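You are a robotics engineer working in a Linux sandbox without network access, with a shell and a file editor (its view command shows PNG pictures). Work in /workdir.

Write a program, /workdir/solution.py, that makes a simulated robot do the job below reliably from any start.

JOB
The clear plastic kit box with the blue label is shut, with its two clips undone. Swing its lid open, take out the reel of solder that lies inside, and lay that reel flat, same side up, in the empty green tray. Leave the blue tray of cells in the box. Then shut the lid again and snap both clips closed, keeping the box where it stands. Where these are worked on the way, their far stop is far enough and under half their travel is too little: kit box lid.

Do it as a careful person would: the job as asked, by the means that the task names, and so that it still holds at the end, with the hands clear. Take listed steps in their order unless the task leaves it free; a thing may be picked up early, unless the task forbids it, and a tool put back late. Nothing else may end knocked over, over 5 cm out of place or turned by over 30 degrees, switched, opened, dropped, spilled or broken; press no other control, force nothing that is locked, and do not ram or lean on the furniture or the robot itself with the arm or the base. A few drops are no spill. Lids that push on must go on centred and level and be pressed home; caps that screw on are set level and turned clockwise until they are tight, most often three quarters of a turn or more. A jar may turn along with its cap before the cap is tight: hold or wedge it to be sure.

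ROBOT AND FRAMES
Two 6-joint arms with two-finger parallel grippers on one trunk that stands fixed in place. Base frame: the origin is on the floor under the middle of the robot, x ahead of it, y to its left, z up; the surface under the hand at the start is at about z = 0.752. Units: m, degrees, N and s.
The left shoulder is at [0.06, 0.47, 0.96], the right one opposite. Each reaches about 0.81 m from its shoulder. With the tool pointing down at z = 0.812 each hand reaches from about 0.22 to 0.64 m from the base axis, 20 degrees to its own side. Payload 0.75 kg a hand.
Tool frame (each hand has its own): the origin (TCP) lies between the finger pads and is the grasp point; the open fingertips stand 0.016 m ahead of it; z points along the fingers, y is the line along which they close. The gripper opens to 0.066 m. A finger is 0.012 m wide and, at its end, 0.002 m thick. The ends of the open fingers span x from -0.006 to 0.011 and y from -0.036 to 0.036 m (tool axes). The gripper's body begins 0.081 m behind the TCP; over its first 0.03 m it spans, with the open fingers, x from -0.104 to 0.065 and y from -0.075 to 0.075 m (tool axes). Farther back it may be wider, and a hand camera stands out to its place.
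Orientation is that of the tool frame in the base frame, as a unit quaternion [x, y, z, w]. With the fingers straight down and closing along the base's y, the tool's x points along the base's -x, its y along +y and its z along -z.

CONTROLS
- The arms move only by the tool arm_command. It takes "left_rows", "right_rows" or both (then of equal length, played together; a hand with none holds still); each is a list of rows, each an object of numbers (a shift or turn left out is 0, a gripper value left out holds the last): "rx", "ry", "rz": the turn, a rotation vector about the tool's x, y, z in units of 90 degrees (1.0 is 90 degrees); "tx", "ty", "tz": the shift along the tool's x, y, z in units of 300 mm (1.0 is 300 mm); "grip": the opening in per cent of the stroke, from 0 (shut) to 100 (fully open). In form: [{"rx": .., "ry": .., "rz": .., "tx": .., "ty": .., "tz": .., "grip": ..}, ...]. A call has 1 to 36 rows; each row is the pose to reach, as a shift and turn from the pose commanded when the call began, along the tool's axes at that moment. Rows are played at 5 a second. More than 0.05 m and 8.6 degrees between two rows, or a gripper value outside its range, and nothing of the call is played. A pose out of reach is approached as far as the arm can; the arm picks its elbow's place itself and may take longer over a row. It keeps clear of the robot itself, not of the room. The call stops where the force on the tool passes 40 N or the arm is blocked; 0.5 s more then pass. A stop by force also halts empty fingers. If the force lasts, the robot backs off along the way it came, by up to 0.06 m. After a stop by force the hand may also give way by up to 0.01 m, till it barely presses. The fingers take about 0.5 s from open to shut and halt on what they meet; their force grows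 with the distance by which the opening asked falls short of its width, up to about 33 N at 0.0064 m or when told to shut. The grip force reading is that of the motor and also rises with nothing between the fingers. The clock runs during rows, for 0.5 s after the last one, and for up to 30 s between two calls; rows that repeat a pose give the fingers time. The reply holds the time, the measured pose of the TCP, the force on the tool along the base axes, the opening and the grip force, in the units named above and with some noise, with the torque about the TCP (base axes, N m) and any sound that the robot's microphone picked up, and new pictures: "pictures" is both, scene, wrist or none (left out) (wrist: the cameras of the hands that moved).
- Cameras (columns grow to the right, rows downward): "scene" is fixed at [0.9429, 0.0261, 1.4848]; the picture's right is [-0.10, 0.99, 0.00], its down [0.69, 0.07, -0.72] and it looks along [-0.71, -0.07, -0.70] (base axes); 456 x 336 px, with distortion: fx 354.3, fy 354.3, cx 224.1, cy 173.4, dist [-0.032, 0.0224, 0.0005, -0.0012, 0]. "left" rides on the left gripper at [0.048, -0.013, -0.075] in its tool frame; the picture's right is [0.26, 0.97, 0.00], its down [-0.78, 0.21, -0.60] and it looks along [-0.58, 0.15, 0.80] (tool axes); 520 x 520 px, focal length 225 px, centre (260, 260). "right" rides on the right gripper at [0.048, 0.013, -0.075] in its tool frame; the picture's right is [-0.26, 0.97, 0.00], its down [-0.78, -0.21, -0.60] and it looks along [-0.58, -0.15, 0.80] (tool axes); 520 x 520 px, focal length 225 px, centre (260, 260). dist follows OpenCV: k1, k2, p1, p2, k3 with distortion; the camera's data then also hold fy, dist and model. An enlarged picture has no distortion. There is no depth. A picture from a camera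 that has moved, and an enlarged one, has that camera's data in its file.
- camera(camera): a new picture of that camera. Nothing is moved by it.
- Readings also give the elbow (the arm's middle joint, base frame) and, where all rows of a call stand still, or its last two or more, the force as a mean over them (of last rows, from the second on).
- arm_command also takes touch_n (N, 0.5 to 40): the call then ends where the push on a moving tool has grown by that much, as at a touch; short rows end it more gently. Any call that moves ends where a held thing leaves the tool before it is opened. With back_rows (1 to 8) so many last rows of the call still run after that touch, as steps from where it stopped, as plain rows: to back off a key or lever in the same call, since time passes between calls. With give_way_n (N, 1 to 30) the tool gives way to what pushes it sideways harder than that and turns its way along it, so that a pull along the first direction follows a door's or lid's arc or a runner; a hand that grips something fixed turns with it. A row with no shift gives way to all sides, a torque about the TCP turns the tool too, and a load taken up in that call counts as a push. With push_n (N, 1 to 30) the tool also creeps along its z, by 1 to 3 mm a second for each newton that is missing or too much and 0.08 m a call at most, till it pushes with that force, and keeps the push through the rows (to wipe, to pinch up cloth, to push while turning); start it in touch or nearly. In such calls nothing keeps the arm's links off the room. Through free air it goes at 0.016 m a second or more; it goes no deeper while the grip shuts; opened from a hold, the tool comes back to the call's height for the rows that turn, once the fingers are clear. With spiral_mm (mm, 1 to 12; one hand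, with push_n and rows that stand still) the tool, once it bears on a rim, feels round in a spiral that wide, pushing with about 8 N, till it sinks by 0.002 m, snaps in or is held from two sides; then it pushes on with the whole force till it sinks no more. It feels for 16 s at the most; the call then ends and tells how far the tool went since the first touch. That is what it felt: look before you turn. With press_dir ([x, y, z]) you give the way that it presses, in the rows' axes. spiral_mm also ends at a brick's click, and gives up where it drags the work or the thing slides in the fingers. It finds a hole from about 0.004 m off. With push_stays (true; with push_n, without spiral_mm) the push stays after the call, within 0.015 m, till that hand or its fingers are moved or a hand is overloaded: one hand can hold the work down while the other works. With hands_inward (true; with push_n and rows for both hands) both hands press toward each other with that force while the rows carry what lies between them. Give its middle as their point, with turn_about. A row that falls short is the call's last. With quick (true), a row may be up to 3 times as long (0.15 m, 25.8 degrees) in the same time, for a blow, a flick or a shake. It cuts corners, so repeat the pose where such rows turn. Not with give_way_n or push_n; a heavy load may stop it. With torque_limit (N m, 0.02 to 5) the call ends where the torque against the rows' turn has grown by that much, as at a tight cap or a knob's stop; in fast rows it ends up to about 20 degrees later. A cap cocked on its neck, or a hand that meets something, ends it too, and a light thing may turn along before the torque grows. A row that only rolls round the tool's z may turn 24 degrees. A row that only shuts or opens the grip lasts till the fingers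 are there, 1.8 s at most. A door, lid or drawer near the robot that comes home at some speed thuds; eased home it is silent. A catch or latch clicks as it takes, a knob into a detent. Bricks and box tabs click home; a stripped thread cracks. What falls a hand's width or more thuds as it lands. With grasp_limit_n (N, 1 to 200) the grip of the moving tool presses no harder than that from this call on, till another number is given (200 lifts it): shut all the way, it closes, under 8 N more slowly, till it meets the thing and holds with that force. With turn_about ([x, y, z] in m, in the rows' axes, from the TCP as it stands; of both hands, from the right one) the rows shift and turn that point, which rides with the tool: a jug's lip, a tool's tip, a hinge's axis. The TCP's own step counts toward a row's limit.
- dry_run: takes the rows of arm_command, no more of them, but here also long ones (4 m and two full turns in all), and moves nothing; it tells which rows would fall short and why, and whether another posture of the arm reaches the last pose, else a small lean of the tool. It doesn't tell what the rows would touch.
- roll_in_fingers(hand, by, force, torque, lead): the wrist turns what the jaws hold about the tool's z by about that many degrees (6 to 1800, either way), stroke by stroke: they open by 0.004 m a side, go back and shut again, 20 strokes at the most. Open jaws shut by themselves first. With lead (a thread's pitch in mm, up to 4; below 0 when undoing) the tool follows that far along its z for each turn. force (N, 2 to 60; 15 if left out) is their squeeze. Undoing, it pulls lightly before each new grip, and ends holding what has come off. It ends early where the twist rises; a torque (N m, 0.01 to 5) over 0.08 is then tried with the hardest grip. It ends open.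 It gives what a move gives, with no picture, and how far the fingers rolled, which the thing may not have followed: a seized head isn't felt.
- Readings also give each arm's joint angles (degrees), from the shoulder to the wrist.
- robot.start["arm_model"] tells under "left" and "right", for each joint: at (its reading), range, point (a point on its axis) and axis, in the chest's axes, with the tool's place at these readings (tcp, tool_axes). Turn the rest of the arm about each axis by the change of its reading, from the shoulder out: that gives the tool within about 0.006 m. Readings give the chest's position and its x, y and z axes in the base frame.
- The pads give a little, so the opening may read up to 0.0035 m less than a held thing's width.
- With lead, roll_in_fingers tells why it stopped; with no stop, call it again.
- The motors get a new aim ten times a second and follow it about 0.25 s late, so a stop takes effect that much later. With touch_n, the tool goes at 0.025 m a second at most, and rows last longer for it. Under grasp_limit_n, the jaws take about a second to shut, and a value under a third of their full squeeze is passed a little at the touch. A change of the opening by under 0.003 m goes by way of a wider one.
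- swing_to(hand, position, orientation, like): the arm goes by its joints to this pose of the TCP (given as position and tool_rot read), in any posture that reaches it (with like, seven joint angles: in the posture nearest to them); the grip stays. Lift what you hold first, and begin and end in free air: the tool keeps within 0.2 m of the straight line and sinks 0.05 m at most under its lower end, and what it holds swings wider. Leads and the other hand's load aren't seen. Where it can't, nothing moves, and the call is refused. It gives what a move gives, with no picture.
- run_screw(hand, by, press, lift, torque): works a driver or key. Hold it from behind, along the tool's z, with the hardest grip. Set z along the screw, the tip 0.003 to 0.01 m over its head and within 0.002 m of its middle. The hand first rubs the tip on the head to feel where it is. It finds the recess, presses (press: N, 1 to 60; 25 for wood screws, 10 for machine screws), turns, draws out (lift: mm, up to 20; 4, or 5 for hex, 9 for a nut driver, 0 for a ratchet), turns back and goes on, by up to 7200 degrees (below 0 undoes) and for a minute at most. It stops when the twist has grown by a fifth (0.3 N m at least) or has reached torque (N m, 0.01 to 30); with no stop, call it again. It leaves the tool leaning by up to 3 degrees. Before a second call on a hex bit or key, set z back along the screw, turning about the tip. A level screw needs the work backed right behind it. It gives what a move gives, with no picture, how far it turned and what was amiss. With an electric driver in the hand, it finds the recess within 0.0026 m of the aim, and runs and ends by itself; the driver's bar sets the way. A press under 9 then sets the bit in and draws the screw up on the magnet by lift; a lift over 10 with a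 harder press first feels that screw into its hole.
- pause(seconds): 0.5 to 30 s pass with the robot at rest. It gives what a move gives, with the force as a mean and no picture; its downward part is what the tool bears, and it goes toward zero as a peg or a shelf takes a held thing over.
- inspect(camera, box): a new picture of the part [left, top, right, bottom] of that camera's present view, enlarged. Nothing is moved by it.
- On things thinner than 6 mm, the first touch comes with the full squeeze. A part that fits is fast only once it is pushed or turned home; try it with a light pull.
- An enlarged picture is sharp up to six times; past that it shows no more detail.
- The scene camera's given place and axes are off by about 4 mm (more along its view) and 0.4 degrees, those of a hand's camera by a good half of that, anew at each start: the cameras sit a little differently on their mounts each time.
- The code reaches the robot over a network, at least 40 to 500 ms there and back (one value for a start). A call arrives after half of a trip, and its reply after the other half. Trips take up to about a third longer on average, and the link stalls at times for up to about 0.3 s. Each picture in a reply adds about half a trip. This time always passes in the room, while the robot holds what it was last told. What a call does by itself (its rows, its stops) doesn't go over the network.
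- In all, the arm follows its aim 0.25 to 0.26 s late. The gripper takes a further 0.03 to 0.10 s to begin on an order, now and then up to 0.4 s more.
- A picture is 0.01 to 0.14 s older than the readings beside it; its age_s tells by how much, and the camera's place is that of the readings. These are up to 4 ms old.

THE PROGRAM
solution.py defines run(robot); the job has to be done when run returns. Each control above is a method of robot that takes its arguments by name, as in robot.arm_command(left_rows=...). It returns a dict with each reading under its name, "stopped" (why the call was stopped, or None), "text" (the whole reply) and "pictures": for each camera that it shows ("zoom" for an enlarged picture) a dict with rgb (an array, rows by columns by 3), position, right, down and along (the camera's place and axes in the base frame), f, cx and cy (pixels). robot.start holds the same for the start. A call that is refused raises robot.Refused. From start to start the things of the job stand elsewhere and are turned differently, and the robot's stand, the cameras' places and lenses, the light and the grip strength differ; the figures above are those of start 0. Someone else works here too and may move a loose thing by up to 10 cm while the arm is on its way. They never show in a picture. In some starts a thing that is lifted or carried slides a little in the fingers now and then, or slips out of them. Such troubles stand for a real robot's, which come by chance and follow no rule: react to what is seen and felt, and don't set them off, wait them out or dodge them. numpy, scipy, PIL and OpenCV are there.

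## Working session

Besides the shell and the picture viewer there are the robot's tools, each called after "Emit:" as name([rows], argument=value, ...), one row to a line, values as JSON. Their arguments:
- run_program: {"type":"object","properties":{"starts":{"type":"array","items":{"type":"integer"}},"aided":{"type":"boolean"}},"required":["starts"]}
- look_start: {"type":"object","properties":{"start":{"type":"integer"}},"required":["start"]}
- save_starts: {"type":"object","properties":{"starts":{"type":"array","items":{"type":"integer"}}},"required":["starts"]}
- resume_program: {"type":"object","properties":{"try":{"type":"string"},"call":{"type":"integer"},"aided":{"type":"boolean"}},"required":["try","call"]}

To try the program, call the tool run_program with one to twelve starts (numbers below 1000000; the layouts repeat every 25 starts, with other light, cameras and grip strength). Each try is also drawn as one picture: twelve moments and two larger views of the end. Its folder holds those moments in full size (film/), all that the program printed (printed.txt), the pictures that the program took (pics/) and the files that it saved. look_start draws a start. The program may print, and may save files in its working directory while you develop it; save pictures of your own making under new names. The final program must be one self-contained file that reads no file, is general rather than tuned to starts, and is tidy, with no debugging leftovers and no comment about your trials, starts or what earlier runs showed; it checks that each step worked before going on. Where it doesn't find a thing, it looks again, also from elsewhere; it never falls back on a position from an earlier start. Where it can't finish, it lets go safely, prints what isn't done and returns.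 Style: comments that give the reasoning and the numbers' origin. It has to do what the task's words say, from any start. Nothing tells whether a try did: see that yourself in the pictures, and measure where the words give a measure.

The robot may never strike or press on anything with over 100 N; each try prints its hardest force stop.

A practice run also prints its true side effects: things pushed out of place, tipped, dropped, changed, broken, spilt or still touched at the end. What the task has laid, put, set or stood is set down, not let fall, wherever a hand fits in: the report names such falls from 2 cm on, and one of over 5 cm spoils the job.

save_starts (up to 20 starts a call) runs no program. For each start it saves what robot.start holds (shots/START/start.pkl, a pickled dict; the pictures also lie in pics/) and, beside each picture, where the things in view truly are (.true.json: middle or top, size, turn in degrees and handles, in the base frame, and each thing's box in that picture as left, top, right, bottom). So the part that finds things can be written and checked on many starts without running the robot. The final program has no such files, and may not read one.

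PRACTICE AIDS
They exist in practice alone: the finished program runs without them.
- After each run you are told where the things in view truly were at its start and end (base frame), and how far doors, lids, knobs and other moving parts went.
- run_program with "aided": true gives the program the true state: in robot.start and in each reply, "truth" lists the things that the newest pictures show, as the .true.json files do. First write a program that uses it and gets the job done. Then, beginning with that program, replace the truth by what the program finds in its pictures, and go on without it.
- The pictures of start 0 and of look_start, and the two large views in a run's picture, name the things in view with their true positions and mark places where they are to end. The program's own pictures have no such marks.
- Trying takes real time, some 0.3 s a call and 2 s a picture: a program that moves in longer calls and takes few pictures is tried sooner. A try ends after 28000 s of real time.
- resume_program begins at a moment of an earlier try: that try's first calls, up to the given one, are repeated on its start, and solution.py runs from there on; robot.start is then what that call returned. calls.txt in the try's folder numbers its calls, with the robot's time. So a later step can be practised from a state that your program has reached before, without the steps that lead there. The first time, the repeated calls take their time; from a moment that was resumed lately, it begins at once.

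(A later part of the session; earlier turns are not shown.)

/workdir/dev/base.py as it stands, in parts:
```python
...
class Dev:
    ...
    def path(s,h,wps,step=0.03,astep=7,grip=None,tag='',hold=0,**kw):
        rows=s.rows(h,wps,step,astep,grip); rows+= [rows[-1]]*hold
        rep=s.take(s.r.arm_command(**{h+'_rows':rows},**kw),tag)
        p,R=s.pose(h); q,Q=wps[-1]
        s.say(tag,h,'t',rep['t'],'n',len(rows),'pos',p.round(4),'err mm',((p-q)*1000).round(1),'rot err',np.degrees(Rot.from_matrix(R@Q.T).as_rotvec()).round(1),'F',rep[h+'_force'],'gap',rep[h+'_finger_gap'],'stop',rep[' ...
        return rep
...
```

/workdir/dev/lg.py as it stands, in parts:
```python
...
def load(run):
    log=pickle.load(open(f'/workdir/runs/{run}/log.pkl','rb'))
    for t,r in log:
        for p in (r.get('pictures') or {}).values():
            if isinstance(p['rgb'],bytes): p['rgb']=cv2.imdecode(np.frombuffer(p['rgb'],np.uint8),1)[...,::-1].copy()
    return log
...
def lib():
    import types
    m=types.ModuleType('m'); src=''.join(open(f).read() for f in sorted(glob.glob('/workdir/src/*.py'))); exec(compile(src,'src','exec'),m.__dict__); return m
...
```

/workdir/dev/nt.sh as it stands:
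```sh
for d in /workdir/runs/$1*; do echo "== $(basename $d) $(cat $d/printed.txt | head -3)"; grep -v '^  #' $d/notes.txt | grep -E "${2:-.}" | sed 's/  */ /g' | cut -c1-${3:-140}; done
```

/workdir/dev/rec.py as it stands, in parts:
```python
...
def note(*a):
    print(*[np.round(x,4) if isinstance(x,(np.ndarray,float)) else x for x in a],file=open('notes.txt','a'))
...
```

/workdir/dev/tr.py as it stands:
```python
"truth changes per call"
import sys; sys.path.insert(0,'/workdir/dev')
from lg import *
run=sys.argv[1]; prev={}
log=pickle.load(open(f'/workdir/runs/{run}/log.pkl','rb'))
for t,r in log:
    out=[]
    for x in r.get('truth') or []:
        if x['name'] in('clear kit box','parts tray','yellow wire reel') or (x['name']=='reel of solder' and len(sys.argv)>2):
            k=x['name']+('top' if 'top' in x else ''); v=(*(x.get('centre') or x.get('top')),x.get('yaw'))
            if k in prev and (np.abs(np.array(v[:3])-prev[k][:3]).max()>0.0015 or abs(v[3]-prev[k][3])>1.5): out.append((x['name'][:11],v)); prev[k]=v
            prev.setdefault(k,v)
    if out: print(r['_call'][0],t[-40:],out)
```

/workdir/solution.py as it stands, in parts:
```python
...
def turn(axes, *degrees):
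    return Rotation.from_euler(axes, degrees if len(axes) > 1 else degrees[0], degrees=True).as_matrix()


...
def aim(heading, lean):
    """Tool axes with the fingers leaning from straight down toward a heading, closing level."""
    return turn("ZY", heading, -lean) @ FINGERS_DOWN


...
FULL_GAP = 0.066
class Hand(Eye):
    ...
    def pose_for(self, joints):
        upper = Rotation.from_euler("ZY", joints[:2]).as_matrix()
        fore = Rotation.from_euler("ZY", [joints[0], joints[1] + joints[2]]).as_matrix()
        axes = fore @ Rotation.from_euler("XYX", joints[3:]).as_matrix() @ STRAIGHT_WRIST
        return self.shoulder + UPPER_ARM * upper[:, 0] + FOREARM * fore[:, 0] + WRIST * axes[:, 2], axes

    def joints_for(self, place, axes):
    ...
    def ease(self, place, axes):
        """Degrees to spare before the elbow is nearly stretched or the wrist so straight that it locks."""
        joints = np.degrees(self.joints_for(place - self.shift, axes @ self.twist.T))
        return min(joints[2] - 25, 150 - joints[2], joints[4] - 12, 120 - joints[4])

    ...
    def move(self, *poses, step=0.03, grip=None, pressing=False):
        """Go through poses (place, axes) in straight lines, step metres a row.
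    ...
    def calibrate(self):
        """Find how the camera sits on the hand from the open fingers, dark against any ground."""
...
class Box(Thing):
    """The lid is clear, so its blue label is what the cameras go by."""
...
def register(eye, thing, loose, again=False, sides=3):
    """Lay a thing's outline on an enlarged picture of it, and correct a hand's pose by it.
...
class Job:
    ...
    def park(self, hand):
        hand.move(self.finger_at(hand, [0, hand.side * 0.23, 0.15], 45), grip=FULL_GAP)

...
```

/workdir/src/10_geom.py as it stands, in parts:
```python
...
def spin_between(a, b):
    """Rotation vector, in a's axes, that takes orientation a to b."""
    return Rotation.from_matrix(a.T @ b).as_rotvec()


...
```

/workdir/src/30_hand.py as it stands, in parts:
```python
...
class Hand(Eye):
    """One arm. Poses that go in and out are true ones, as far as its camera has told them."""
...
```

Emit:
run_program(starts=[20,4,11], aided=true)

```text
start 20: the program ran to its end; ended at 250 s after 174 calls; force stops 1, the hardest at 40 N; side effects: kit box was pushed out of place; picture: runs/019_start20/film.png
truly, at the start (base frame, m): kit box lid middle [0.324, 0.108, 0.791], turned to -0.0 degrees (shut 0.0, open 186.0); reel of solder middle [0.36, 0.1, 0.766], turned -90.0 degrees; parts tray top [0.663, 0.127, 0.754], turned -29.0 degrees; right kit box clip middle [0.372, 0.017, 0.787], turned to 80.0 degrees (shut 0.0, open 80.0); fresh alkaline cell middle [0.275, 0.057, 0.761], turned 0.0 degrees; fresh alkaline cell middle [0.275, 0.074, 0.761], turned 0.0 degrees; fresh alkaline cell middle [0.275, 0.091, 0.761], turned 0.0 degrees; fresh alkaline cell middle [0.275, 0.108, 0.761], turned 0.0 degrees; clear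 kit box middle [0.325, 0.109, 0.769], turned 0.0 degrees; tray of fresh cells middle [0.275, 0.1, 0.76], turned 0.0 degrees; fresh alkaline cell middle [0.275, 0.125, 0.761], turned 0.0 degrees; fresh alkaline cell middle [0.275, 0.142, 0.761], turned 0.0 degrees; yellow wire reel middle [0.33, 0.25, 0.763], turned -90.0 degrees; sealed controller board pack middle [0.486, -0.159, 0.76], turned 0.0 degrees; sealed character display pack middle [0.429, -0.264, 0.761], turned 0.0 degrees; ultrasonic sensor middle [0.496, -0.209, 0.759], turned -103.0 degrees
truly, at the end (base frame, m): kit box lid middle [0.279, 0.153, 0.778], turned to 181.0 degrees (shut 0.0, open 186.0); reel of solder middle [0.675, 0.121, 0.767], turned -104.0 degrees; parts tray top [0.663, 0.127, 0.754], turned -29.0 degrees; right kit box clip middle [0.309, 0.252, 0.781], turned to 80.0 degrees (shut 0.0, open 80.0); left kit box clip middle [0.217, 0.235, 0.78], turned to 80.0 degrees (shut 0.0, open 80.0); yellow wire reel middle [0.33, 0.25, 0.763], turned -90.0 degrees; fresh alkaline cell middle [0.272, -0.081, 0.761], turned 11.0 degrees; fresh alkaline cell middle [0.269, -0.067, 0.761], turned 11.0 degrees; fresh alkaline cell middle [0.266, -0.053, 0.761], turned 11.0 degrees; fresh alkaline cell middle [0.264, -0.039, 0.761], turned 11.0 degrees; clear kit box middle [0.309, -0.009, 0.769], turned 10.0 degrees; fresh alkaline cell middle [0.261, -0.025, 0.761], turned 11.0 degrees; tray of fresh cells middle [0.262, -0.032, 0.76], turned 11.0 degrees; fresh alkaline cell middle [0.258, -0.011, 0.761], turned 11.0 degrees; sealed controller board pack middle [0.486, -0.159, 0.76], turned 0.0 degrees; sealed character display pack middle [0.429, -0.264, 0.761], turned 0.0 degrees
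truly, parts that move: kit box lid turns from 0 (shut) to 186 (open) degrees: -0 at the start, -0 to 186 on the way, 181 at the end; right kit box clip turns from 0 (shut) to 80 (open) degrees: 80 at the start, 79.6 to 80 on the way, 80 at the end; left kit box clip turns from 0 (shut) to 80 (open) degrees: 80 at the start, 79.7 to 80 on the way, 80 at the end; ctrl key slides from 0 (shut) to 4 (open) mm: -0 at the start, -0 to -0 on the way, -0 at the end; fn key slides from 0 (shut) to 4 (open) mm: -0 at the start, -0 to -0 on the way, -0 at the end; shift key slides from 0 (shut) to 4 (open) mm: -0 at the start, -0 to -0 on the way, -0 at the end; caps key slides from 0 (shut) to 4 (open) mm: -0 at the start, -0 to -0 on the way, -0 at the end; alt key slides from 0 (shut) to 4 (open) mm: -0 at the start, -0 to -0 on the way, -0 at the end
Stopped: the lid isn't seen to lie shut. Not done: shut the lid, snap the clips.

start 4: the program ran to its end; ended at 253 s after 150 calls; force stops 0; side effects: none; picture: runs/019_start4/film.png
truly, at the start (base frame, m): kit box lid middle [0.324, 0.108, 0.791], turned to -0.0 degrees (shut 0.0, open 186.0); reel of solder middle [0.36, 0.1, 0.766], turned -90.0 degrees; parts tray top [0.609, 0.189, 0.754], turned -80.0 degrees; right kit box clip middle [0.372, 0.017, 0.787], turned to 80.0 degrees (shut 0.0, open 80.0); left kit box clip middle [0.278, 0.017, 0.786], turned to 80.0 degrees (shut 0.0, open 80.0); fresh alkaline cell middle [0.275, 0.057, 0.761], turned 0.0 degrees; fresh alkaline cell middle [0.275, 0.074, 0.761], turned 0.0 degrees; clear kit box middle [0.325, 0.108, 0.769], turned 0.0 degrees; sealed controller board pack middle [0.486, -0.159, 0.76], turned 0.0 degrees; fresh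 alkaline cell middle [0.275, 0.091, 0.761], turned 0.0 degrees; tray of fresh cells middle [0.275, 0.1, 0.76], turned 0.0 degrees; fresh alkaline cell middle [0.275, 0.108, 0.761], turned 0.0 degrees; fresh alkaline cell middle [0.275, 0.125, 0.761], turned 0.0 degrees; ultrasonic sensor middle [0.496, -0.209, 0.759], turned -103.0 degrees; fresh alkaline cell middle [0.275, 0.142, 0.761], turned 0.0 degrees; sealed character display pack middle [0.429, -0.265, 0.761], turned 0.0 degrees
truly, at the end (base frame, m): kit box lid middle [0.328, 0.104, 0.791], turned to -0.0 degrees (shut 0.0, open 186.0); reel of solder middle [0.606, 0.188, 0.767], turned -91.0 degrees; parts tray top [0.609, 0.189, 0.754], turned -80.0 degrees; right kit box clip middle [0.376, 0.02, 0.781], turned to -0.0 degrees (shut 0.0, open 80.0); left kit box clip middle [0.283, 0.019, 0.779], turned to -0.0 degrees (shut 0.0, open 80.0); yellow wire reel middle [0.33, 0.25, 0.763], turned -90.0 degrees; sealed controller board pack middle [0.486, -0.159, 0.76], turned 0.0 degrees; fresh alkaline cell middle [0.279, 0.052, 0.761], turned 1.0 degrees; sealed character display pack middle [0.429, -0.265, 0.761], turned 0.0 degrees; fresh alkaline cell middle [0.279, 0.069, 0.761], turned 1.0 degrees; ultrasonic sensor middle [0.496, -0.209, 0.759], turned -103.0 degrees; fresh alkaline cell middle [0.279, 0.086, 0.761], turned 1.0 degrees; fresh alkaline cell middle [0.278, 0.137, 0.761], turned 1.0 degrees; sealed diode pack middle [0.503, -0.249, 0.758], turned 0.0 degrees; clear kit box middle [0.329, 0.104, 0.769], turned 1.0 degrees; tray of fresh cells middle [0.279, 0.095, 0.76], turned 1.0 degrees
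truly, parts that move: kit box lid turns from 0 (shut) to 186 (open) degrees: -0 at the start, -0 to 181.5 on the way, -0 at the end; right kit box clip turns from 0 (shut) to 80 (open) degrees: 80 at the start, -0 to 80 on the way, -0 at the end; left kit box clip turns from 0 (shut) to 80 (open) degrees: 80 at the start, -0 to 80 on the way, -0 at the end; ctrl key slides from 0 (shut) to 4 (open) mm: -0 at the start, -0 to -0 on the way, -0 at the end; shift key slides from 0 (shut) to 4 (open) mm: -0 at the start, -0 to -0 on the way, -0 at the end; fn key slides from 0 (shut) to 4 (open) mm: -0 at the start, -0 to -0 on the way, -0 at the end; caps key slides from 0 (shut) to 4 (open) mm: -0 at the start, -0 to -0 on the way, -0 at the end; tab key slides from 0 (shut) to 4 (open) mm: -0 at the start, -0 to -0 on the way, -0 at the end

start 11: the program ran to its end; ended at 220 s after 160 calls; force stops 0; side effects: none; picture: runs/019_start11/film.png
truly, at the start (base frame, m): kit box lid middle [0.324, 0.108, 0.791], turned to -0.0 degrees (shut 0.0, open 186.0); reel of solder middle [0.36, 0.1, 0.766], turned -90.0 degrees; parts tray top [0.561, 0.154, 0.754], turned 159.0 degrees; right kit box clip middle [0.372, 0.017, 0.787], turned to 80.0 degrees (shut 0.0, open 80.0); left kit box clip middle [0.278, 0.017, 0.786], turned to 80.0 degrees (shut 0.0, open 80.0); yellow wire reel middle [0.33, 0.25, 0.763], turned -90.0 degrees; fresh alkaline cell middle [0.275, 0.057, 0.761], turned 0.0 degrees; fresh alkaline cell middle [0.275, 0.074, 0.761], turned 0.0 degrees; fresh alkaline cell middle [0.275, 0.091, 0.761], turned 0.0 degrees; fresh alkaline cell middle [0.275, 0.108, 0.761], turned 0.0 degrees; clear kit box middle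 [0.325, 0.109, 0.769], turned 0.0 degrees; tray of fresh cells middle [0.275, 0.1, 0.76], turned 0.0 degrees; fresh alkaline cell middle [0.275, 0.125, 0.761], turned 0.0 degrees; fresh alkaline cell middle [0.275, 0.142, 0.761], turned 0.0 degrees; parts tray middle [0.561, 0.154, 0.764], turned 159.0 degrees; sealed controller board pack middle [0.486, -0.159, 0.76], turned 0.0 degrees
truly, at the end (base frame, m): kit box lid middle [0.317, 0.101, 0.791], turned to -0.0 degrees (shut 0.0, open 186.0); reel of solder middle [0.558, 0.152, 0.767], turned -34.0 degrees; parts tray top [0.559, 0.153, 0.754], turned 159.0 degrees; right kit box clip middle [0.374, 0.024, 0.781], turned to -0.0 degrees (shut 0.0, open 80.0); left kit box clip middle [0.281, 0.012, 0.779], turned to -0.0 degrees (shut 0.0, open 80.0); yellow wire reel middle [0.33, 0.25, 0.763], turned -90.0 degrees; sealed controller board pack middle [0.486, -0.159, 0.76], turned 0.0 degrees; fresh alkaline cell middle [0.275, 0.031, 0.761], turned 7.0 degrees; fresh alkaline cell middle [0.273, 0.045, 0.761], turned 7.0 degrees; sealed character display pack middle [0.429, -0.264, 0.761], turned 0.0 degrees; fresh alkaline cell middle [0.271, 0.059, 0.761], turned 7.0 degrees; ultrasonic sensor middle [0.496, -0.209, 0.759], turned -103.0 degrees; fresh alkaline cell middle [0.269, 0.075, 0.761], turned 7.0 degrees; fresh alkaline cell middle [0.265, 0.106, 0.761], turned 7.0 degrees; clear kit box middle [0.318, 0.102, 0.769], turned 7.0 degrees; sealed diode pack middle [0.503, -0.249, 0.758], turned 0.0 degrees
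truly, parts that move: kit box lid turns from 0 (shut) to 186 (open) degrees: -0 at the start, -0 to 181.6 on the way, -0 at the end; right kit box clip turns from 0 (shut) to 80 (open) degrees: 80 at the start, -0 to 80 on the way, -0 at the end; left kit box clip turns from 0 (shut) to 80 (open) degrees: 80 at the start, -0 to 80 on the way, -0 at the end; ctrl key slides from 0 (shut) to 4 (open) mm: -0 at the start, -0 to -0 on the way, -0 at the end; fn key slides from 0 (shut) to 4 (open) mm: -0 at the start, -0 to -0 on the way, -0 at the end; shift key slides from 0 (shut) to 4 (open) mm: -0 at the start, -0 to -0 on the way, -0 at the end; caps key slides from 0 (shut) to 4 (open) mm: -0 at the start, -0 to -0 on the way, -0 at the end; alt key slides from 0 (shut) to 4 (open) mm: -0 at the start, -0 to -0 on the way, -0 at the end
```

```bash
cd /workdir; for s in 20 11 4; do echo $s; python3 dev/tr.py 019_start$s | head -14| cut -c1-150; done; sh dev/nt.sh 019_start20 '.' 130 | sed -n 1,40p
```

```text
20
24 open_lid/_ll2/move [('clear kit b', (0.322, 0.106, 0.769, 2.0))]
124 shut_lid/move [('clear kit b', (0.321, 0.09, 0.769, 2.0))]
129 shut_lid/move [('clear kit b', (0.323, 0.092, 0.769, 2.0))]
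130 shut_lid/move [('clear kit b', (0.311, 0.075, 0.772, 11.0))]
131 shut_lid/sight/move [('clear kit b', (0.309, 0.058, 0.769, 10.0))]
145 shut_lid/move [('clear kit b', (0.312, 0.062, 0.769, 10.0))]
146 shut_lid/move [('clear kit b', (0.312, 0.04, 0.779, 11.0))]
147 shut_lid/sight/move [('clear kit b', (0.31, 0.025, 0.769, 10.0))]
162 shut_lid/move [('clear kit b', (0.311, -0.001, 0.769, 11.0))]
163 shut_lid/sight/move [('clear kit b', (0.309, -0.009, 0.769, 10.0))]
11
22 open_lid/_ll2/move [('clear kit b', (0.322, 0.1, 0.786, 2.0))]
23 open_lid/_ll2/state [('clear kit b', (0.321, 0.099, 0.785, 4.0))]
24 open_lid/lower_lid/park/move [('clear kit b', (0.318, 0.102, 0.769, 6.0))]
104 move_reel/lay/release/set_gap [('parts tray', (0.559, 0.152, 0.754, 159.0)), ('parts tray', (0.559, 0.152, 0.764, 159.0))]
143 snap_clips/snap/move [('clear kit b', (0.318, 0.1, 0.769, 6.0))]
154 snap_clips/park/move [('clear kit b', (0.318, 0.102, 0.769, 7.0))]
4
117 snap_clips/snap/move [('clear kit b', (0.326, 0.106, 0.769, 0.0))]
133 snap_clips/snap/sight/move [('clear kit b', (0.328, 0.104, 0.769, 1.0))]
== 019_start20 Stopped: the lid isn't seen to lie shut. Not done: shut the lid, snap the clips.
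> 2 register scene -> Box [0.3268 0.0903] 0.0
> 9 register l[[-16.7 -34.3 -7.8] [-1.7 9. -2.2]] -> Box [0.3268 0.0903] 0.0
> 12 register r[[ 3.8 -13.7 -3.7] [ 0.2 1.1 -0.2]] -> Box [0.3268 0.0903] 0.0
> 13 register scene -> Box [0.3268 0.0903] 0.0
> 17 register r[[ 3. -13.9 -1.5] [ 0.1 1.2 -0.3]] -> Box [0.3268 0.0903] 0.0
UPRIGHT lid 49.9 [80.0, 80.0] box [0.322, 0.106] 2.0 reel [0.357, 0.096, 0.766] 1
! 26 open_lid/lower_lid/park/move thud 
> 32 register scene -> None
> 34 register scene -> None
> 36 register l[[-16.7 -34.3 -7.8] [-1.7 9. -2.2]] -> None
> 38 register scene -> None
> 40 register l[[-16.7 -34.3 -7.8] [-1.7 9. -2.2]] -> None
> 42 register scene -> None
> 44 register l[[-16.7 -34.3 -7.8] [-1.7 9. -2.2]] -> None
> 46 register scene -> None
> 48 register l[[-16.7 -34.3 -7.8] [-1.7 9. -2.2]] -> None
> 49 register scene -> Box [0.3239 0.088 ] 2.4
> 51 register scene -> Box [0.3239 0.088 ] 2.4
> 58 register l[[-14.9 -41.6 -6.8] [-0.3 9.3 -2.1]] -> Box [0.3239 0.088 ] 2.4
> 61 register r[[ 3.8 -13.7 -3.4] [ 0.3 1.1 -0.2]] -> Box [0.3239 0.088 ] 2.4
> 62 register scene -> Box [0.3239 0.088 ] 2.4
> 66 register r[[ 2.7 -13.9 -1.7] [ 0.3 1.2 -0.3]] -> Box [0.3239 0.088 ] 2.4
> 78 register scene -> OpenBox [0.3251 0.0873] 2.5
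> 78 open_lid -> None
 T lid 181.5 [80.0, 79.6] box [0.322, 0.106] 2.0 reel [0.357, 0.096, 0.766] 1
> 81 register scene -> Tray [0.6632 0.1081] -28.8
> 84 register l[[ 5.8 -37.2 11.6] [-3.5 -2.8 2.8]] -> Tray [0.6632 0.1081] -28.8
> 85 register scene -> Tray [0.6632 0.1081] -28.7
> 88 find_reel left -> Reel [0.3343 0.0755 0.769 ] tilt 6.2
> 91 find_reel left -> Reel [0.3388 0.0732 0.7727] tilt 5.9
> 94 find_reel left -> Reel [0.3441 0.071 0.7773] tilt 5.3
> 97 pick left -> True
 T lid 181.5 [80.0, 79.7] box [0.322, 0.106] 2.0 reel [0.355, 0.105, 0.81] 1
> 101 register l[[ 5.8 -37.2 14.6] [-2.8 -2. 2.2]] -> Tray [0.6709 0.0948] -29.7
> 104 register scene -> Tray [0.6632 0.108 ] -28.8
> 107 register l[[ 5.8 -37.1 15.2] [-3.2 -2.4 2.5]] -> Tray [0.6729 0.0934] -29.8
> 108 register scene -> Tray [0.6632 0.108 ] -28.6
! 112 move_reel/lay/release/set_gap stopped in row 1 (left hand): the force on the tool passed its limit at 40 N (the readings
> 113 lay left -> True
```

View /workdir/runs/019_start20/film.png

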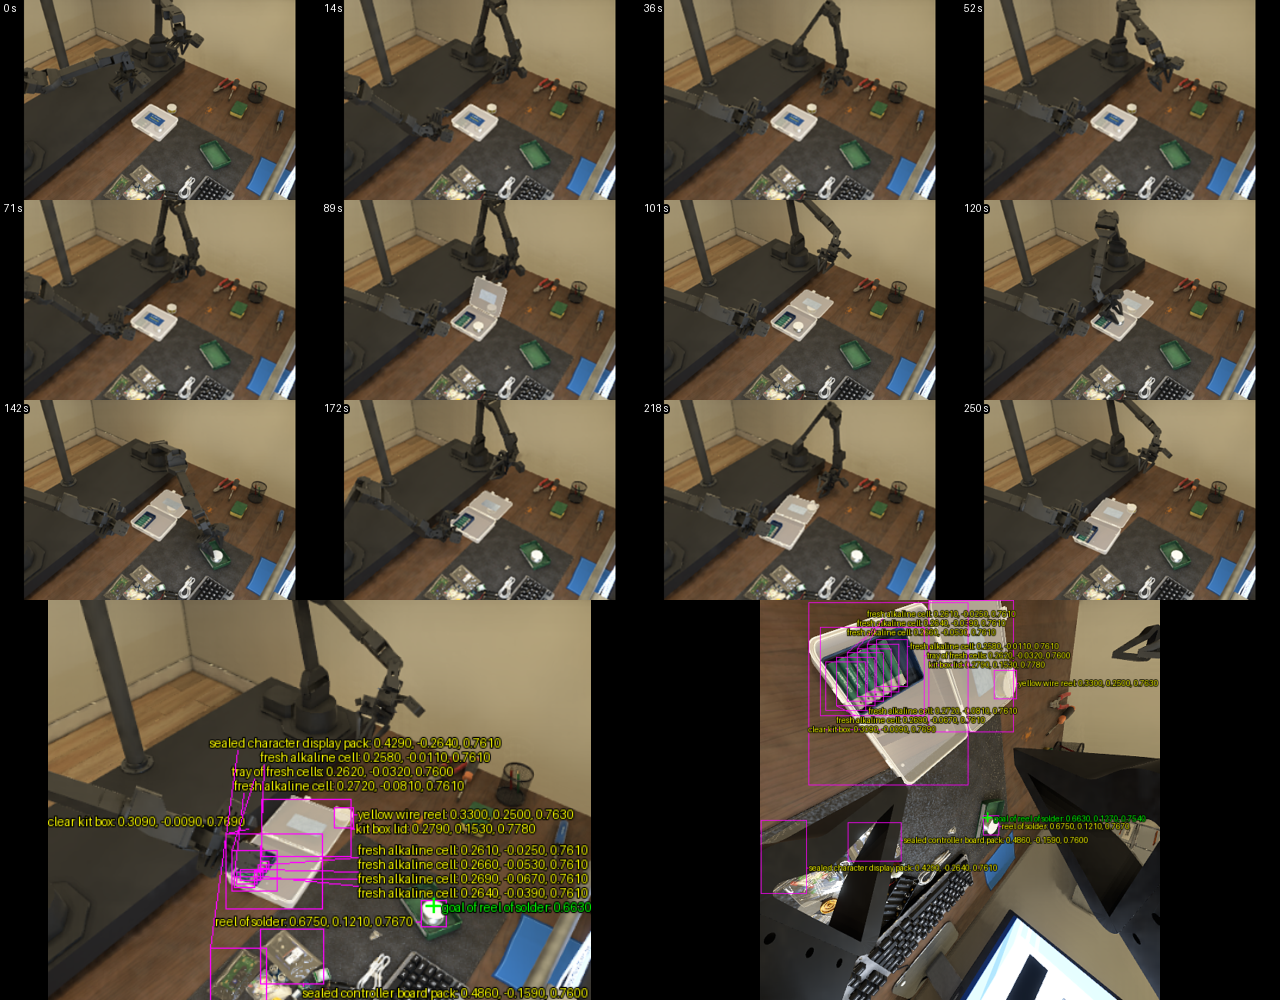

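```bash
cd /workdir; grep -E '^  #(7|19|2[78]|7[2-6]|8[26]|9[2-7]|99|10[59]|11[0-4]|12[2-9]|13[01]) ' runs/019_start20/notes.txt | sed 's/  */ /g' | cut -c1-200; grep -v '^  #' runs/019_start20/notes.txt | sed -n 40,50p | sed 's/  */ /g' | cut -c1-160; python3 - <<'EOF'
import sys; sys.path.insert(0,'/workdir/dev')
from lg import *
log=pickle.load(open('runs/019_start20/log.pkl','rb'))
for t,r in log[1:]:
    if r['_call'][0] in(112,): print(r['text'][:900])
EOF
```

```text
 #7 open_lid/reach_clip/<genexpr>/sight/move l t 8.4 n 2 [0.3283, 0.2395, 0.9075] F [-0.4, -1.7, 4.7] gap 0.0659 q [137 84 64 -54] [-0.0, 80.0, 80.0]
 #19 open_lid/reach_clip/settle/move r t 18.8 n 2 [0.2816, -0.009, 0.8088] F [7.1, 8.3, -9.9] gap 0.0661 q [118 132 46 -70] [-0.0, 80.0, 80.0]
 #27 open_lid/lower_lid/sweep/move l t 35.8 n 15 [0.3515, 0.3603, 0.8356] F [5.1, 2.0, 3.2] gap 0.0659 q [137 79 73 -82] [-0.0, 79.6, 79.7]
 #28 open_lid/lower_lid/sweep/move l t 38.0 n 8 [0.3479, 0.3563, 0.8049] F [-7.7, -1.1, 7.5] gap 0.0659 q [137 81 68 -86] [-0.0, 79.6, 79.7]
 #72 open_lid/lower_lid/park/move r t 89.3 n 9 [0.3338, -0.1197, 0.9835] F [11.1, 8.6, -3.2] gap 0.0661 q [114 54 46 3] [113.0, 79.6, 80.0]
 #73 open_lid/lower_lid/sweep/move l t 93.0 n 15 [0.3319, 0.3645, 0.8317] F [4.4, 3.0, 3.2] gap 0.0659 q [142 80 70 -85] [170.1, 79.6, 80.0]
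 #74 open_lid/lower_lid/sweep/move l t 95.1 n 7 [0.3352, 0.3604, 0.8044] F [-7.3, 0.0, 7.9] gap 0.0659 q [141 83 66 -89] [179.4, 79.6, 80.0]
 #75 open_lid/lower_lid/move l t 97.1 n 7 [0.3317, 0.4012, 0.8041] F [-7.4, -5.9, 7.4] gap 0.0659 q [139 74 68 -87] [181.5, 79.6, 80.0]
 #76 open_lid/lower_lid/move l t 98.7 n 5 [0.3306, 0.423, 0.9082] F [-2.7, -1.8, -9.6] gap 0.0659 q [140 59 70 -59] [181.5, 79.6, 80.0]
 #82 move_reel/survey/move l t 104.1 n 13 [0.5847, 0.152, 0.8496] F [-9.9, 11.0, 3.8] gap 0.0659 q [ 83 -64 32 87] [181.5, 79.6, 80.0]
 #86 move_reel/look_for_reel/move l t 108.9 n 13 [0.2443, 0.1032, 0.8748] F [2.3, -7.2, -7.4] gap 0.0659 q [110 -46 60 124] [181.5, 79.6, 80.0]
 #92 move_reel/pick/move l t 113.8 n 3 [0.3104, 0.1041, 0.7937] F [-4.0, 12.0, 6.0] gap 0.0659 q [107 -54 48 127] [181.5, 79.6, 80.0]
 #95 move_reel/pick/settle/move l t 116.8 n 6 [0.3407, 0.1102, 0.7693] F [-7.0, 11.0, 5.9] gap 0.0659 q [105 -58 44 129] [181.5, 79.6, 80.0]
 #96 move_reel/pick/set_gap l t 118.3 n 1 [0.3415, 0.1092, 0.7694] F [-5.8, 11.0, 6.7] gap 0.0484 q [105 -58 44 129] [181.5, 79.7, 80.0]
 #97 move_reel/pick/move l t 120.0 n 6 [0.3403, 0.1127, 0.8133] F [-0.9, 1.2, -10.6] gap 0.0484 q [106 -52 48 121] [181.5, 79.7, 80.0]
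 #99 move_reel/lay/move l t 123.9 n 16 [0.6343, 0.1463, 0.8121] F [-20.2, 13.1, 2.3] gap 0.0484 q [ 60 -29 37 55] [181.5, 79.7, 80.0]
 #105 move_reel/lay/move l t 133.2 n 16 [0.6346, 0.1461, 0.8122] F [-19.4, 13.7, 2.5] gap 0.0484 q [ 62 -27 33 48] [181.5, 79.7, 80.0]
 #109 move_reel/lay/settle/move l t 136.4 n 5 [0.6689, 0.13, 0.8009] F [-27.5, 16.9, 3.3] gap 0.0484 q [ 43 -21 41 41] [181.5, 79.7, 80.0]
 #110 move_reel/lay/settle/move l t 137.4 n 2 [0.6718, 0.1297, 0.8041] F [-27.6, 17.5, 1.8] gap 0.0484 q [ 41 -21 41 40] [181.5, 79.7, 80.0]
 #111 move_reel/lay/release/move l t 139.8 n 9 [0.6769, 0.125, 0.786] F [-16.8, 11.4, 12.2] gap 0.0483 q [ 40 -23 38 44] [181.5, 79.7, 80.0]
 #112 move_reel/lay/release/set_gap l t 140.5 n 1 [0.677, 0.1251, 0.7897] F [-24.1, 15.9, 1.7] gap 0.061 q [ 40 -23 38 43] [181.5, 79.7, 80.0]
 #113 move_reel/lay/release/move l t 141.7 n 3 [0.6666, 0.1307, 0.8034] F [26.3, -18.5, -7.8] gap 0.061 q [ 44 -21 40 41] [181.5, 79.7, 80.0]
 #123 shut_lid/move l t 153.1 n 9 [0.3339, 0.3991, 0.8038] F [-8.1, -2.0, 7.0] gap 0.0664 q [138 74 68 -86] [181.5, 79.7, 80.0]
 #124 shut_lid/move l t 154.8 n 6 [0.3324, 0.3617, 0.8047] F [7.3, 4.8, -11.7] gap 0.0664 q [142 83 66 -89] [181.3, 79.7, 80.0]
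 #125 shut_lid/move r t 157.4 n 9 [0.2789, 0.0876, 0.9613] F [-5.8, -9.3, 6.3] gap 0.0661 q [103 133 48 -57] [181.2, 79.7, 80.0]
 #126 shut_lid/sweep/move l t 163.1 n 25 [0.3412, 0.1783, 0.9679] F [-9.2, 5.2, 3.3] gap 0.0664 q [140 118 70 -66] [181.3, 79.7, 80.0]
 #127 shut_lid/move l t 164.6 n 5 [0.3359, 0.2827, 0.9926] F [11.3, -1.1, -7.0] gap 0.0664 q [144 96 81 -60] [181.3, 79.7, 80.0]
 #128 shut_lid/sweep/move r t 167.9 n 13 [0.2855, 0.0141, 0.8418] F [-4.9, -7.9, 4.9] gap 0.0661 q [114 129 51 -66] [181.3, 79.7, 80.0]
 #129 shut_lid/move r t 171.8 n 17 [0.2838, 0.0199, 0.8246] F [-5.7, -11.2, 13.5] gap 0.0639 q [112 128 45 -65] [181.3, 79.7, 80.0]
 #130 shut_lid/move r t 173.4 n 5 [0.2848, -0.0048, 0.8244] F [5.8, 14.4, 4.9] gap 0.064 q [117 127 47 -68] [186.0, 79.7, 80.0]
 #131 shut_lid/sight/move r t 174.6 n 3 [0.2821, -0.0329, 0.8555] F [6.7, 8.6, -9.5] gap 0.0658 q [122 116 42 -56] [181.3, 79.7, 80.0]
 T lid 181.5 [80.0, 79.7] box [0.322, 0.106] 2.0 reel [0.675, 0.121, 0.767] 0
> 117 register l[[ 6.6 -37.2 -3.5] [-3.1 -1.4 2.5]] -> Tray [0.6643 0.0942] -29.5
> 119 find_reel left -> Reel [0.6749 0.0881 0.7804] tilt 1.2
> 119 lies_in_tray left -> True
> 122 register scene -> OpenBox [0.3251 0.0872] 2.5
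> 133 register r[[ 2.7 -13.9 -1.7] [ 0.3 1.2 -0.3]] -> None
> 136 register r[[ 2.7 -13.9 -1.7] [ 0.3 1.2 -0.3]] -> None
> 149 register r[[ 2.7 -13.9 -1.7] [ 0.3 1.2 -0.3]] -> None
> 152 register r[[ 2.7 -13.9 -1.7] [ 0.3 1.2 -0.3]] -> None
> 165 register r[[ 2.7 -13.9 -1.7] [ 0.3 1.2 -0.3]] -> None
> 168 register r[[ 2.7 -13.9 -1.7] [ 0.3 1.2 -0.3]] -> None
t: 140.5
left_position: [0.677, 0.1251, 0.7897]
left_tool_rot: [0.027, 0.94, -0.055, 0.337]
left_force: [-24.1, 15.9, 1.7]
left_mean force: [-22.52, 16.27, 12.88]
left_wrist_torque: [-0.13, -0.27, -0.15]
left_finger_gap: 0.061
left_finger_force: 0.1
left_joint angles: [33.1, 66.2, 0.0, 40.0, -22.9, 38.4, 43.3]
left_elbow: [0.3088, 0.3037, 1.0266]
right_position: [0.3324, -0.1233, 0.9869]
right_tool_rot: [-0.013, 0.92, 0.391, 0.002]
right_force: [-1.5, -0.3, -1.6]
right_mean force: [1.96, 2.38, -1.9]
right_wrist_torque: [0.09, -0.12, -0.14]
right_finger_gap: 0.0661
right_finger_force: 0.0
right_joint angles: [36.6, 2.3, 0.0, 113.8, 53.1, 46.8, 2.8]
right_elbow: [0.1169, -0.4279, 1.2553]
left joints allow a turn about the tool's z of: [220.0, -130.0]
chest position: [0.0, -0.0001, 0.9601]
chest axes: [[1.0, 0.0, 0.0], [0.0, 1.0, 0.0], [0.0, 0.0, 1.0]]
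stops so far: 1, the hardest at 40 N
s
```

```bash
cd /workdir; cat > dev/hook3.py <<'EOF'
def _run(robot):
    job=Job(robot); rng=np.random.default_rng(1)
    t=robot.truth['kit box lid']; job.box=box=Box(np.array(t['centre'][:2])+[0.001,0],0)
    out=[]
    for hand in (job.left,job.right): job.park(hand)
    for hand in (job.left,job.right):
        hand.calibrate(); P=[]
        while len(P)<26:
            axes=aim(-hand.side*rng.uniform(-20,120),rng.uniform(5,60))@turn('z',rng.uniform(-100,100))
            place=box.place-rng.uniform(0.11,0.2)*axes[:,2]+np.r_[rng.uniform(-.03,.03,2),0]
            if place[2]>0.87 and hand.ease(place,axes)>8 and abs(np.degrees(hand.joints_for(place,axes)[3]))<135 and abs(np.degrees(hand.joints_for(place,axes)[5]))<150: P.append((place,axes))
        while P:
            k=int(np.argmin([np.linalg.norm(hand.joints_for(*p)-hand.joints) for p in P])); p=P.pop(k)
            hand.shift,hand.twist=np.zeros(3),np.eye(3)
            j0=hand.joints; j1=hand.joints_for(*p)
            try: hand.move(*[hand.pose_for(j0+(j1-j0)*s) for s in (0.25,0.5,0.75,1)],grip=FULL_GAP)
            except (Trouble,robot.Refused) as e: note('skip',e); continue
            if register(hand,box,False):
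                out.append(dict(hand=hand.name,q=hand.joints,q0=j0,qr=hand.reply[hand.name+'_joint angles'],shift=hand.shift,twist=hand.twist,place=hand.read_place,axes=hand.read_axes))
        job.park(hand)
    pickle.dump(out,open('cal.pkl','wb'))
EOF
cat src/*.py dev/rec.py dev/hook3.py > solution.py
```

```text
(no output)
```

Emit:
run_program(starts=[20,4,7], aided=true)

```text
start 20: the program ran to its end; ended at 205 s after 162 calls; force stops 0; side effects: none; picture: runs/020_start20/film.png
truly, at the start (base frame, m): kit box lid middle [0.324, 0.108, 0.791], turned to -0.0 degrees (shut 0.0, open 186.0); reel of solder middle [0.36, 0.1, 0.766], turned -90.0 degrees; parts tray top [0.663, 0.127, 0.754], turned -29.0 degrees; right kit box clip middle [0.372, 0.017, 0.787], turned to 80.0 degrees (shut 0.0, open 80.0); fresh alkaline cell middle [0.275, 0.057, 0.761], turned 0.0 degrees; fresh alkaline cell middle [0.275, 0.074, 0.761], turned 0.0 degrees; fresh alkaline cell middle [0.275, 0.091, 0.761], turned 0.0 degrees; fresh alkaline cell middle [0.275, 0.108, 0.761], turned 0.0 degrees; clear kit box middle [0.325, 0.109, 0.769], turned 0.0 degrees; tray of fresh cells middle [0.275, 0.1, 0.76], turned 0.0 degrees; fresh alkaline cell middle [0.275, 0.125, 0.761], turned 0.0 degrees; fresh alkaline cell middle [0.275, 0.142, 0.761], turned 0.0 degrees; yellow wire reel middle [0.33, 0.25, 0.763], turned -90.0 degrees; sealed controller board pack middle [0.486, -0.159, 0.76], turned 0.0 degrees; sealed character display pack middle [0.429, -0.264, 0.761], turned 0.0 degrees; ultrasonic sensor middle [0.496, -0.209, 0.759], turned -103.0 degrees
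truly, at the end (base frame, m): kit box lid middle [0.324, 0.108, 0.791], turned to -0.0 degrees (shut 0.0, open 186.0); reel of solder middle [0.36, 0.1, 0.766], turned -90.0 degrees; parts tray top [0.663, 0.127, 0.754], turned -29.0 degrees; right kit box clip middle [0.372, 0.017, 0.787], turned to 80.0 degrees (shut 0.0, open 80.0); left kit box clip middle [0.278, 0.017, 0.786], turned to 80.0 degrees (shut 0.0, open 80.0); fresh alkaline cell middle [0.275, 0.142, 0.761], turned 0.0 degrees; yellow wire reel middle [0.33, 0.25, 0.763], turned -90.0 degrees; fresh alkaline cell middle [0.275, 0.125, 0.761], turned 0.0 degrees; fresh alkaline cell middle [0.275, 0.108, 0.761], turned 0.0 degrees; clear kit box middle [0.325, 0.109, 0.769], turned 0.0 degrees; tray of fresh cells middle [0.275, 0.1, 0.76], turned 0.0 degrees; fresh alkaline cell middle [0.275, 0.091, 0.761], turned 0.0 degrees; fresh alkaline cell middle [0.275, 0.074, 0.761], turned 0.0 degrees; fresh alkaline cell middle [0.275, 0.057, 0.761], turned 0.0 degrees; sealed controller board pack middle [0.486, -0.159, 0.76], turned 0.0 degrees; sealed character display pack middle [0.429, -0.264, 0.761], turned 0.0 degrees
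truly, parts that move: kit box lid turns from 0 (shut) to 186 (open) degrees: -0 at the start, -0 to -0 on the way, -0 at the end; right kit box clip turns from 0 (shut) to 80 (open) degrees: 80 at the start, 80 to 80 on the way, 80 at the end; left kit box clip turns from 0 (shut) to 80 (open) degrees: 80 at the start, 80 to 80 on the way, 80 at the end

start 4: the program ran to its end; ended at 258 s after 162 calls; force stops 0; side effects: none; picture: runs/020_start4/film.png
truly, at the start (base frame, m): kit box lid middle [0.324, 0.108, 0.791], turned to -0.0 degrees (shut 0.0, open 186.0); reel of solder middle [0.36, 0.1, 0.766], turned -90.0 degrees; parts tray top [0.609, 0.189, 0.754], turned -80.0 degrees; right kit box clip middle [0.372, 0.017, 0.787], turned to 80.0 degrees (shut 0.0, open 80.0); left kit box clip middle [0.278, 0.017, 0.786], turned to 80.0 degrees (shut 0.0, open 80.0); fresh alkaline cell middle [0.275, 0.057, 0.761], turned 0.0 degrees; fresh alkaline cell middle [0.275, 0.074, 0.761], turned 0.0 degrees; clear kit box middle [0.325, 0.108, 0.769], turned 0.0 degrees; sealed controller board pack middle [0.486, -0.159, 0.76], turned 0.0 degrees; fresh alkaline cell middle [0.275, 0.091, 0.761], turned 0.0 degrees; tray of fresh cells middle [0.275, 0.1, 0.76], turned 0.0 degrees; fresh alkaline cell middle [0.275, 0.108, 0.761], turned 0.0 degrees; fresh alkaline cell middle [0.275, 0.125, 0.761], turned 0.0 degrees; ultrasonic sensor middle [0.496, -0.209, 0.759], turned -103.0 degrees; fresh alkaline cell middle [0.275, 0.142, 0.761], turned 0.0 degrees; sealed character display pack middle [0.429, -0.265, 0.761], turned 0.0 degrees
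truly, at the end (base frame, m): kit box lid middle [0.324, 0.108, 0.791], turned to -0.0 degrees (shut 0.0, open 186.0); reel of solder middle [0.36, 0.1, 0.766], turned -90.0 degrees; parts tray top [0.609, 0.189, 0.754], turned -80.0 degrees; right kit box clip middle [0.372, 0.017, 0.787], turned to 80.0 degrees (shut 0.0, open 80.0); left kit box clip middle [0.278, 0.017, 0.786], turned to 80.0 degrees (shut 0.0, open 80.0); yellow wire reel middle [0.33, 0.25, 0.763], turned -90.0 degrees; fresh alkaline cell middle [0.275, 0.142, 0.761], turned 0.0 degrees; fresh alkaline cell middle [0.275, 0.125, 0.761], turned 0.0 degrees; fresh alkaline cell middle [0.275, 0.108, 0.761], turned 0.0 degrees; clear kit box middle [0.325, 0.108, 0.769], turned 0.0 degrees; tray of fresh cells middle [0.275, 0.1, 0.76], turned 0.0 degrees; fresh alkaline cell middle [0.275, 0.091, 0.761], turned 0.0 degrees; fresh alkaline cell middle [0.275, 0.074, 0.761], turned 0.0 degrees; fresh alkaline cell middle [0.275, 0.057, 0.761], turned 0.0 degrees; sealed controller board pack middle [0.486, -0.159, 0.76], turned 0.0 degrees; sealed character display pack middle [0.429, -0.265, 0.761], turned 0.0 degrees
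truly, parts that move: kit box lid turns from 0 (shut) to 186 (open) degrees: -0 at the start, -0 to -0 on the way, -0 at the end; right kit box clip turns from 0 (shut) to 80 (open) degrees: 80 at the start, 80 to 80 on the way, 80 at the end; left kit box clip turns from 0 (shut) to 80 (open) degrees: 80 at the start, 80 to 80 on the way, 80 at the end

start 7: the program ran to its end; ended at 250 s after 162 calls; force stops 0; side effects: none; picture: runs/020_start7/film.png
truly, at the start (base frame, m): kit box lid middle [0.374, -0.042, 0.791], turned to -0.0 degrees (shut 0.0, open 186.0); reel of solder middle [0.41, -0.05, 0.766], turned -90.0 degrees; parts tray top [0.593, -0.028, 0.754], turned 131.0 degrees; right kit box clip middle [0.422, -0.133, 0.787], turned to 80.0 degrees (shut 0.0, open 80.0); left kit box clip middle [0.328, -0.133, 0.786], turned to 80.0 degrees (shut 0.0, open 80.0); yellow wire reel middle [0.38, 0.1, 0.763], turned -90.0 degrees; sealed character display pack middle [0.479, -0.414, 0.761], turned 0.0 degrees; fresh alkaline cell middle [0.325, -0.008, 0.761], turned 0.0 degrees; sealed controller board pack middle [0.536, -0.309, 0.76], turned 0.0 degrees; ultrasonic sensor middle [0.546, -0.359, 0.759], turned -103.0 degrees; fresh alkaline cell middle [0.325, -0.025, 0.761], turned 0.0 degrees; sealed diode pack middle [0.553, -0.399, 0.758], turned 0.0 degrees; fresh alkaline cell middle [0.325, -0.042, 0.761], turned 0.0 degrees; clear kit box middle [0.375, -0.041, 0.769], turned 0.0 degrees; fresh alkaline cell middle [0.325, -0.059, 0.761], turned 0.0 degrees; tray of fresh cells middle [0.325, -0.05, 0.76], turned 0.0 degrees
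truly, at the end (base frame, m): kit box lid middle [0.374, -0.042, 0.791], turned to -0.0 degrees (shut 0.0, open 186.0); reel of solder middle [0.41, -0.05, 0.766], turned -90.0 degrees; parts tray top [0.593, -0.028, 0.754], turned 131.0 degrees; right kit box clip middle [0.422, -0.133, 0.787], turned to 80.0 degrees (shut 0.0, open 80.0); left kit box clip middle [0.328, -0.133, 0.786], turned to 80.0 degrees (shut 0.0, open 80.0); yellow wire reel middle [0.38, 0.1, 0.763], turned -90.0 degrees; sealed controller board pack middle [0.536, -0.309, 0.76], turned 0.0 degrees; fresh alkaline cell middle [0.325, -0.093, 0.761], turned 0.0 degrees; sealed character display pack middle [0.479, -0.414, 0.761], turned 0.0 degrees; fresh alkaline cell middle [0.325, -0.076, 0.761], turned 0.0 degrees; ultrasonic sensor middle [0.546, -0.359, 0.759], turned -103.0 degrees; fresh alkaline cell middle [0.325, -0.008, 0.761], turned 0.0 degrees; fresh alkaline cell middle [0.325, -0.059, 0.761], turned 0.0 degrees; sealed diode pack middle [0.553, -0.399, 0.758], turned 0.0 degrees; clear kit box middle [0.375, -0.041, 0.769], turned 0.0 degrees; fresh alkaline cell middle [0.325, -0.025, 0.761], turned 0.0 degrees
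truly, parts that move: kit box lid turns from 0 (shut) to 186 (open) degrees: -0 at the start, -0 to -0 on the way, -0 at the end; right kit box clip turns from 0 (shut) to 80 (open) degrees: 80 at the start, 80 to 80 on the way, 80 at the end; left kit box clip turns from 0 (shut) to 80 (open) degrees: 80 at the start, 80 to 80 on the way, 80 at the end
```

```bash
cd /workdir; cat > dev/jo.py <<'EOF'
import sys; sys.path.insert(0,'/workdir/dev')
from lg import *
from scipy.optimize import least_squares
m=lib()
class R: pass
def hand(name):
    r=R(); r.start=pickle.load(open('/workdir/shots/0/start.pkl','rb')); return m.Hand(r,name)
def jac(h,q):
    p,A=h.pose_for(q); J=np.zeros((6,6))
    for k in range(6):
        d=np.zeros(6); d[k]=1e-5; p2,A2=h.pose_for(q+d); J[:3,k]=(p2-p)/1e-5; J[3:,k]=A@m.spin_between(A,A2)/1e-5
    return J,p,A
if __name__=='__main__':
  np.set_printoptions(linewidth=200,suppress=True,precision=1)
  for run in sys.argv[1:]:
    D=pickle.load(open(f'runs/{run}/cal.pkl','rb'))
    for name in('left','right'):
        h=hand(name); d=[x for x in D if x['hand']==name]
        Js=[jac(h,x['q'])[0] for x in d]; Y=[np.r_[x['shift'],x['axes']@m.spin_between(np.eye(3),x['twist'])] for x in d]
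        W=np.r_[[1/0.002]*3,[1/0.01]*3]
        def res(e): return np.concatenate([W*(J@e[:6]+np.r_[e[6:9],0,0,0]-y) for J,y in zip(Js,Y)]+[e[6:9]/0.003])
        e=least_squares(res,np.zeros(9),loss='soft_l1').x; r=res(e)[:-3].reshape(-1,6)/W
        Y=np.array(Y); sc=np.r_[[1000]*3,[57.3]*3]
        print(run,name,len(d),'off',np.degrees(e[:6]),e[6:]*1000,'std raw',Y.std(0)*sc,'res',r.std(0)*sc)
EOF
python3 dev/jo.py 020_start20 020_start4 020_start7
```

```text
020_start20 left 26 off [-2.2 -0.2  1.1  6.9  3.3 -5.6] [ 19.9 -10.3  -1.3] std raw [12.6  7.8 10.8  3.3  3.7  2.2] res [1.1 1.1 1.  0.3 0.3 0.1]
020_start20 right 26 off [ 0.7 -0.5  1.  -0.5  0.3  0.1] [13.   3.7 -2.7] std raw [3.1 1.7 2.  0.1 0.2 0.1] res [1.9 1.7 1.3 0.1 0.2 0.1]
020_start4 left 26 off [ 0.5 -0.3  0.6 -2.8 -0.2 -2.3] [ 7.1 -0.3 -0.8] std raw [2.1 3.6 2.5 0.3 0.3 0.3] res [1.6 1.1 1.2 0.2 0.2 0.1]
020_start4 right 26 off [ 0.7 -0.3  0.9 -1.6  0.5 -0.3] [ 9.2  3.4 -1.9] std raw [3.4 1.3 3.6 0.2 0.3 0.3] res [1.4 1.  1.2 0.1 0.2 0.1]
020_start7 left 26 off [-1.1 -0.1  0.5  3.2 -0.8  1. ] [ 1.5 -7.6 -3.8] std raw [3.8 2.6 5.4 0.5 0.3 0.6] res [1.5 1.2 0.9 0.1 0.1 0.1]
020_start7 right 26 off [ 0.5 -0.4  0.6  0.  -0.6 -2.3] [ 7.6 -0.1 -1.3] std raw [1.7 1.4 1.8 0.7 0.7 0.3] res [2.  1.9 2.  0.3 0.3 0.1]
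```

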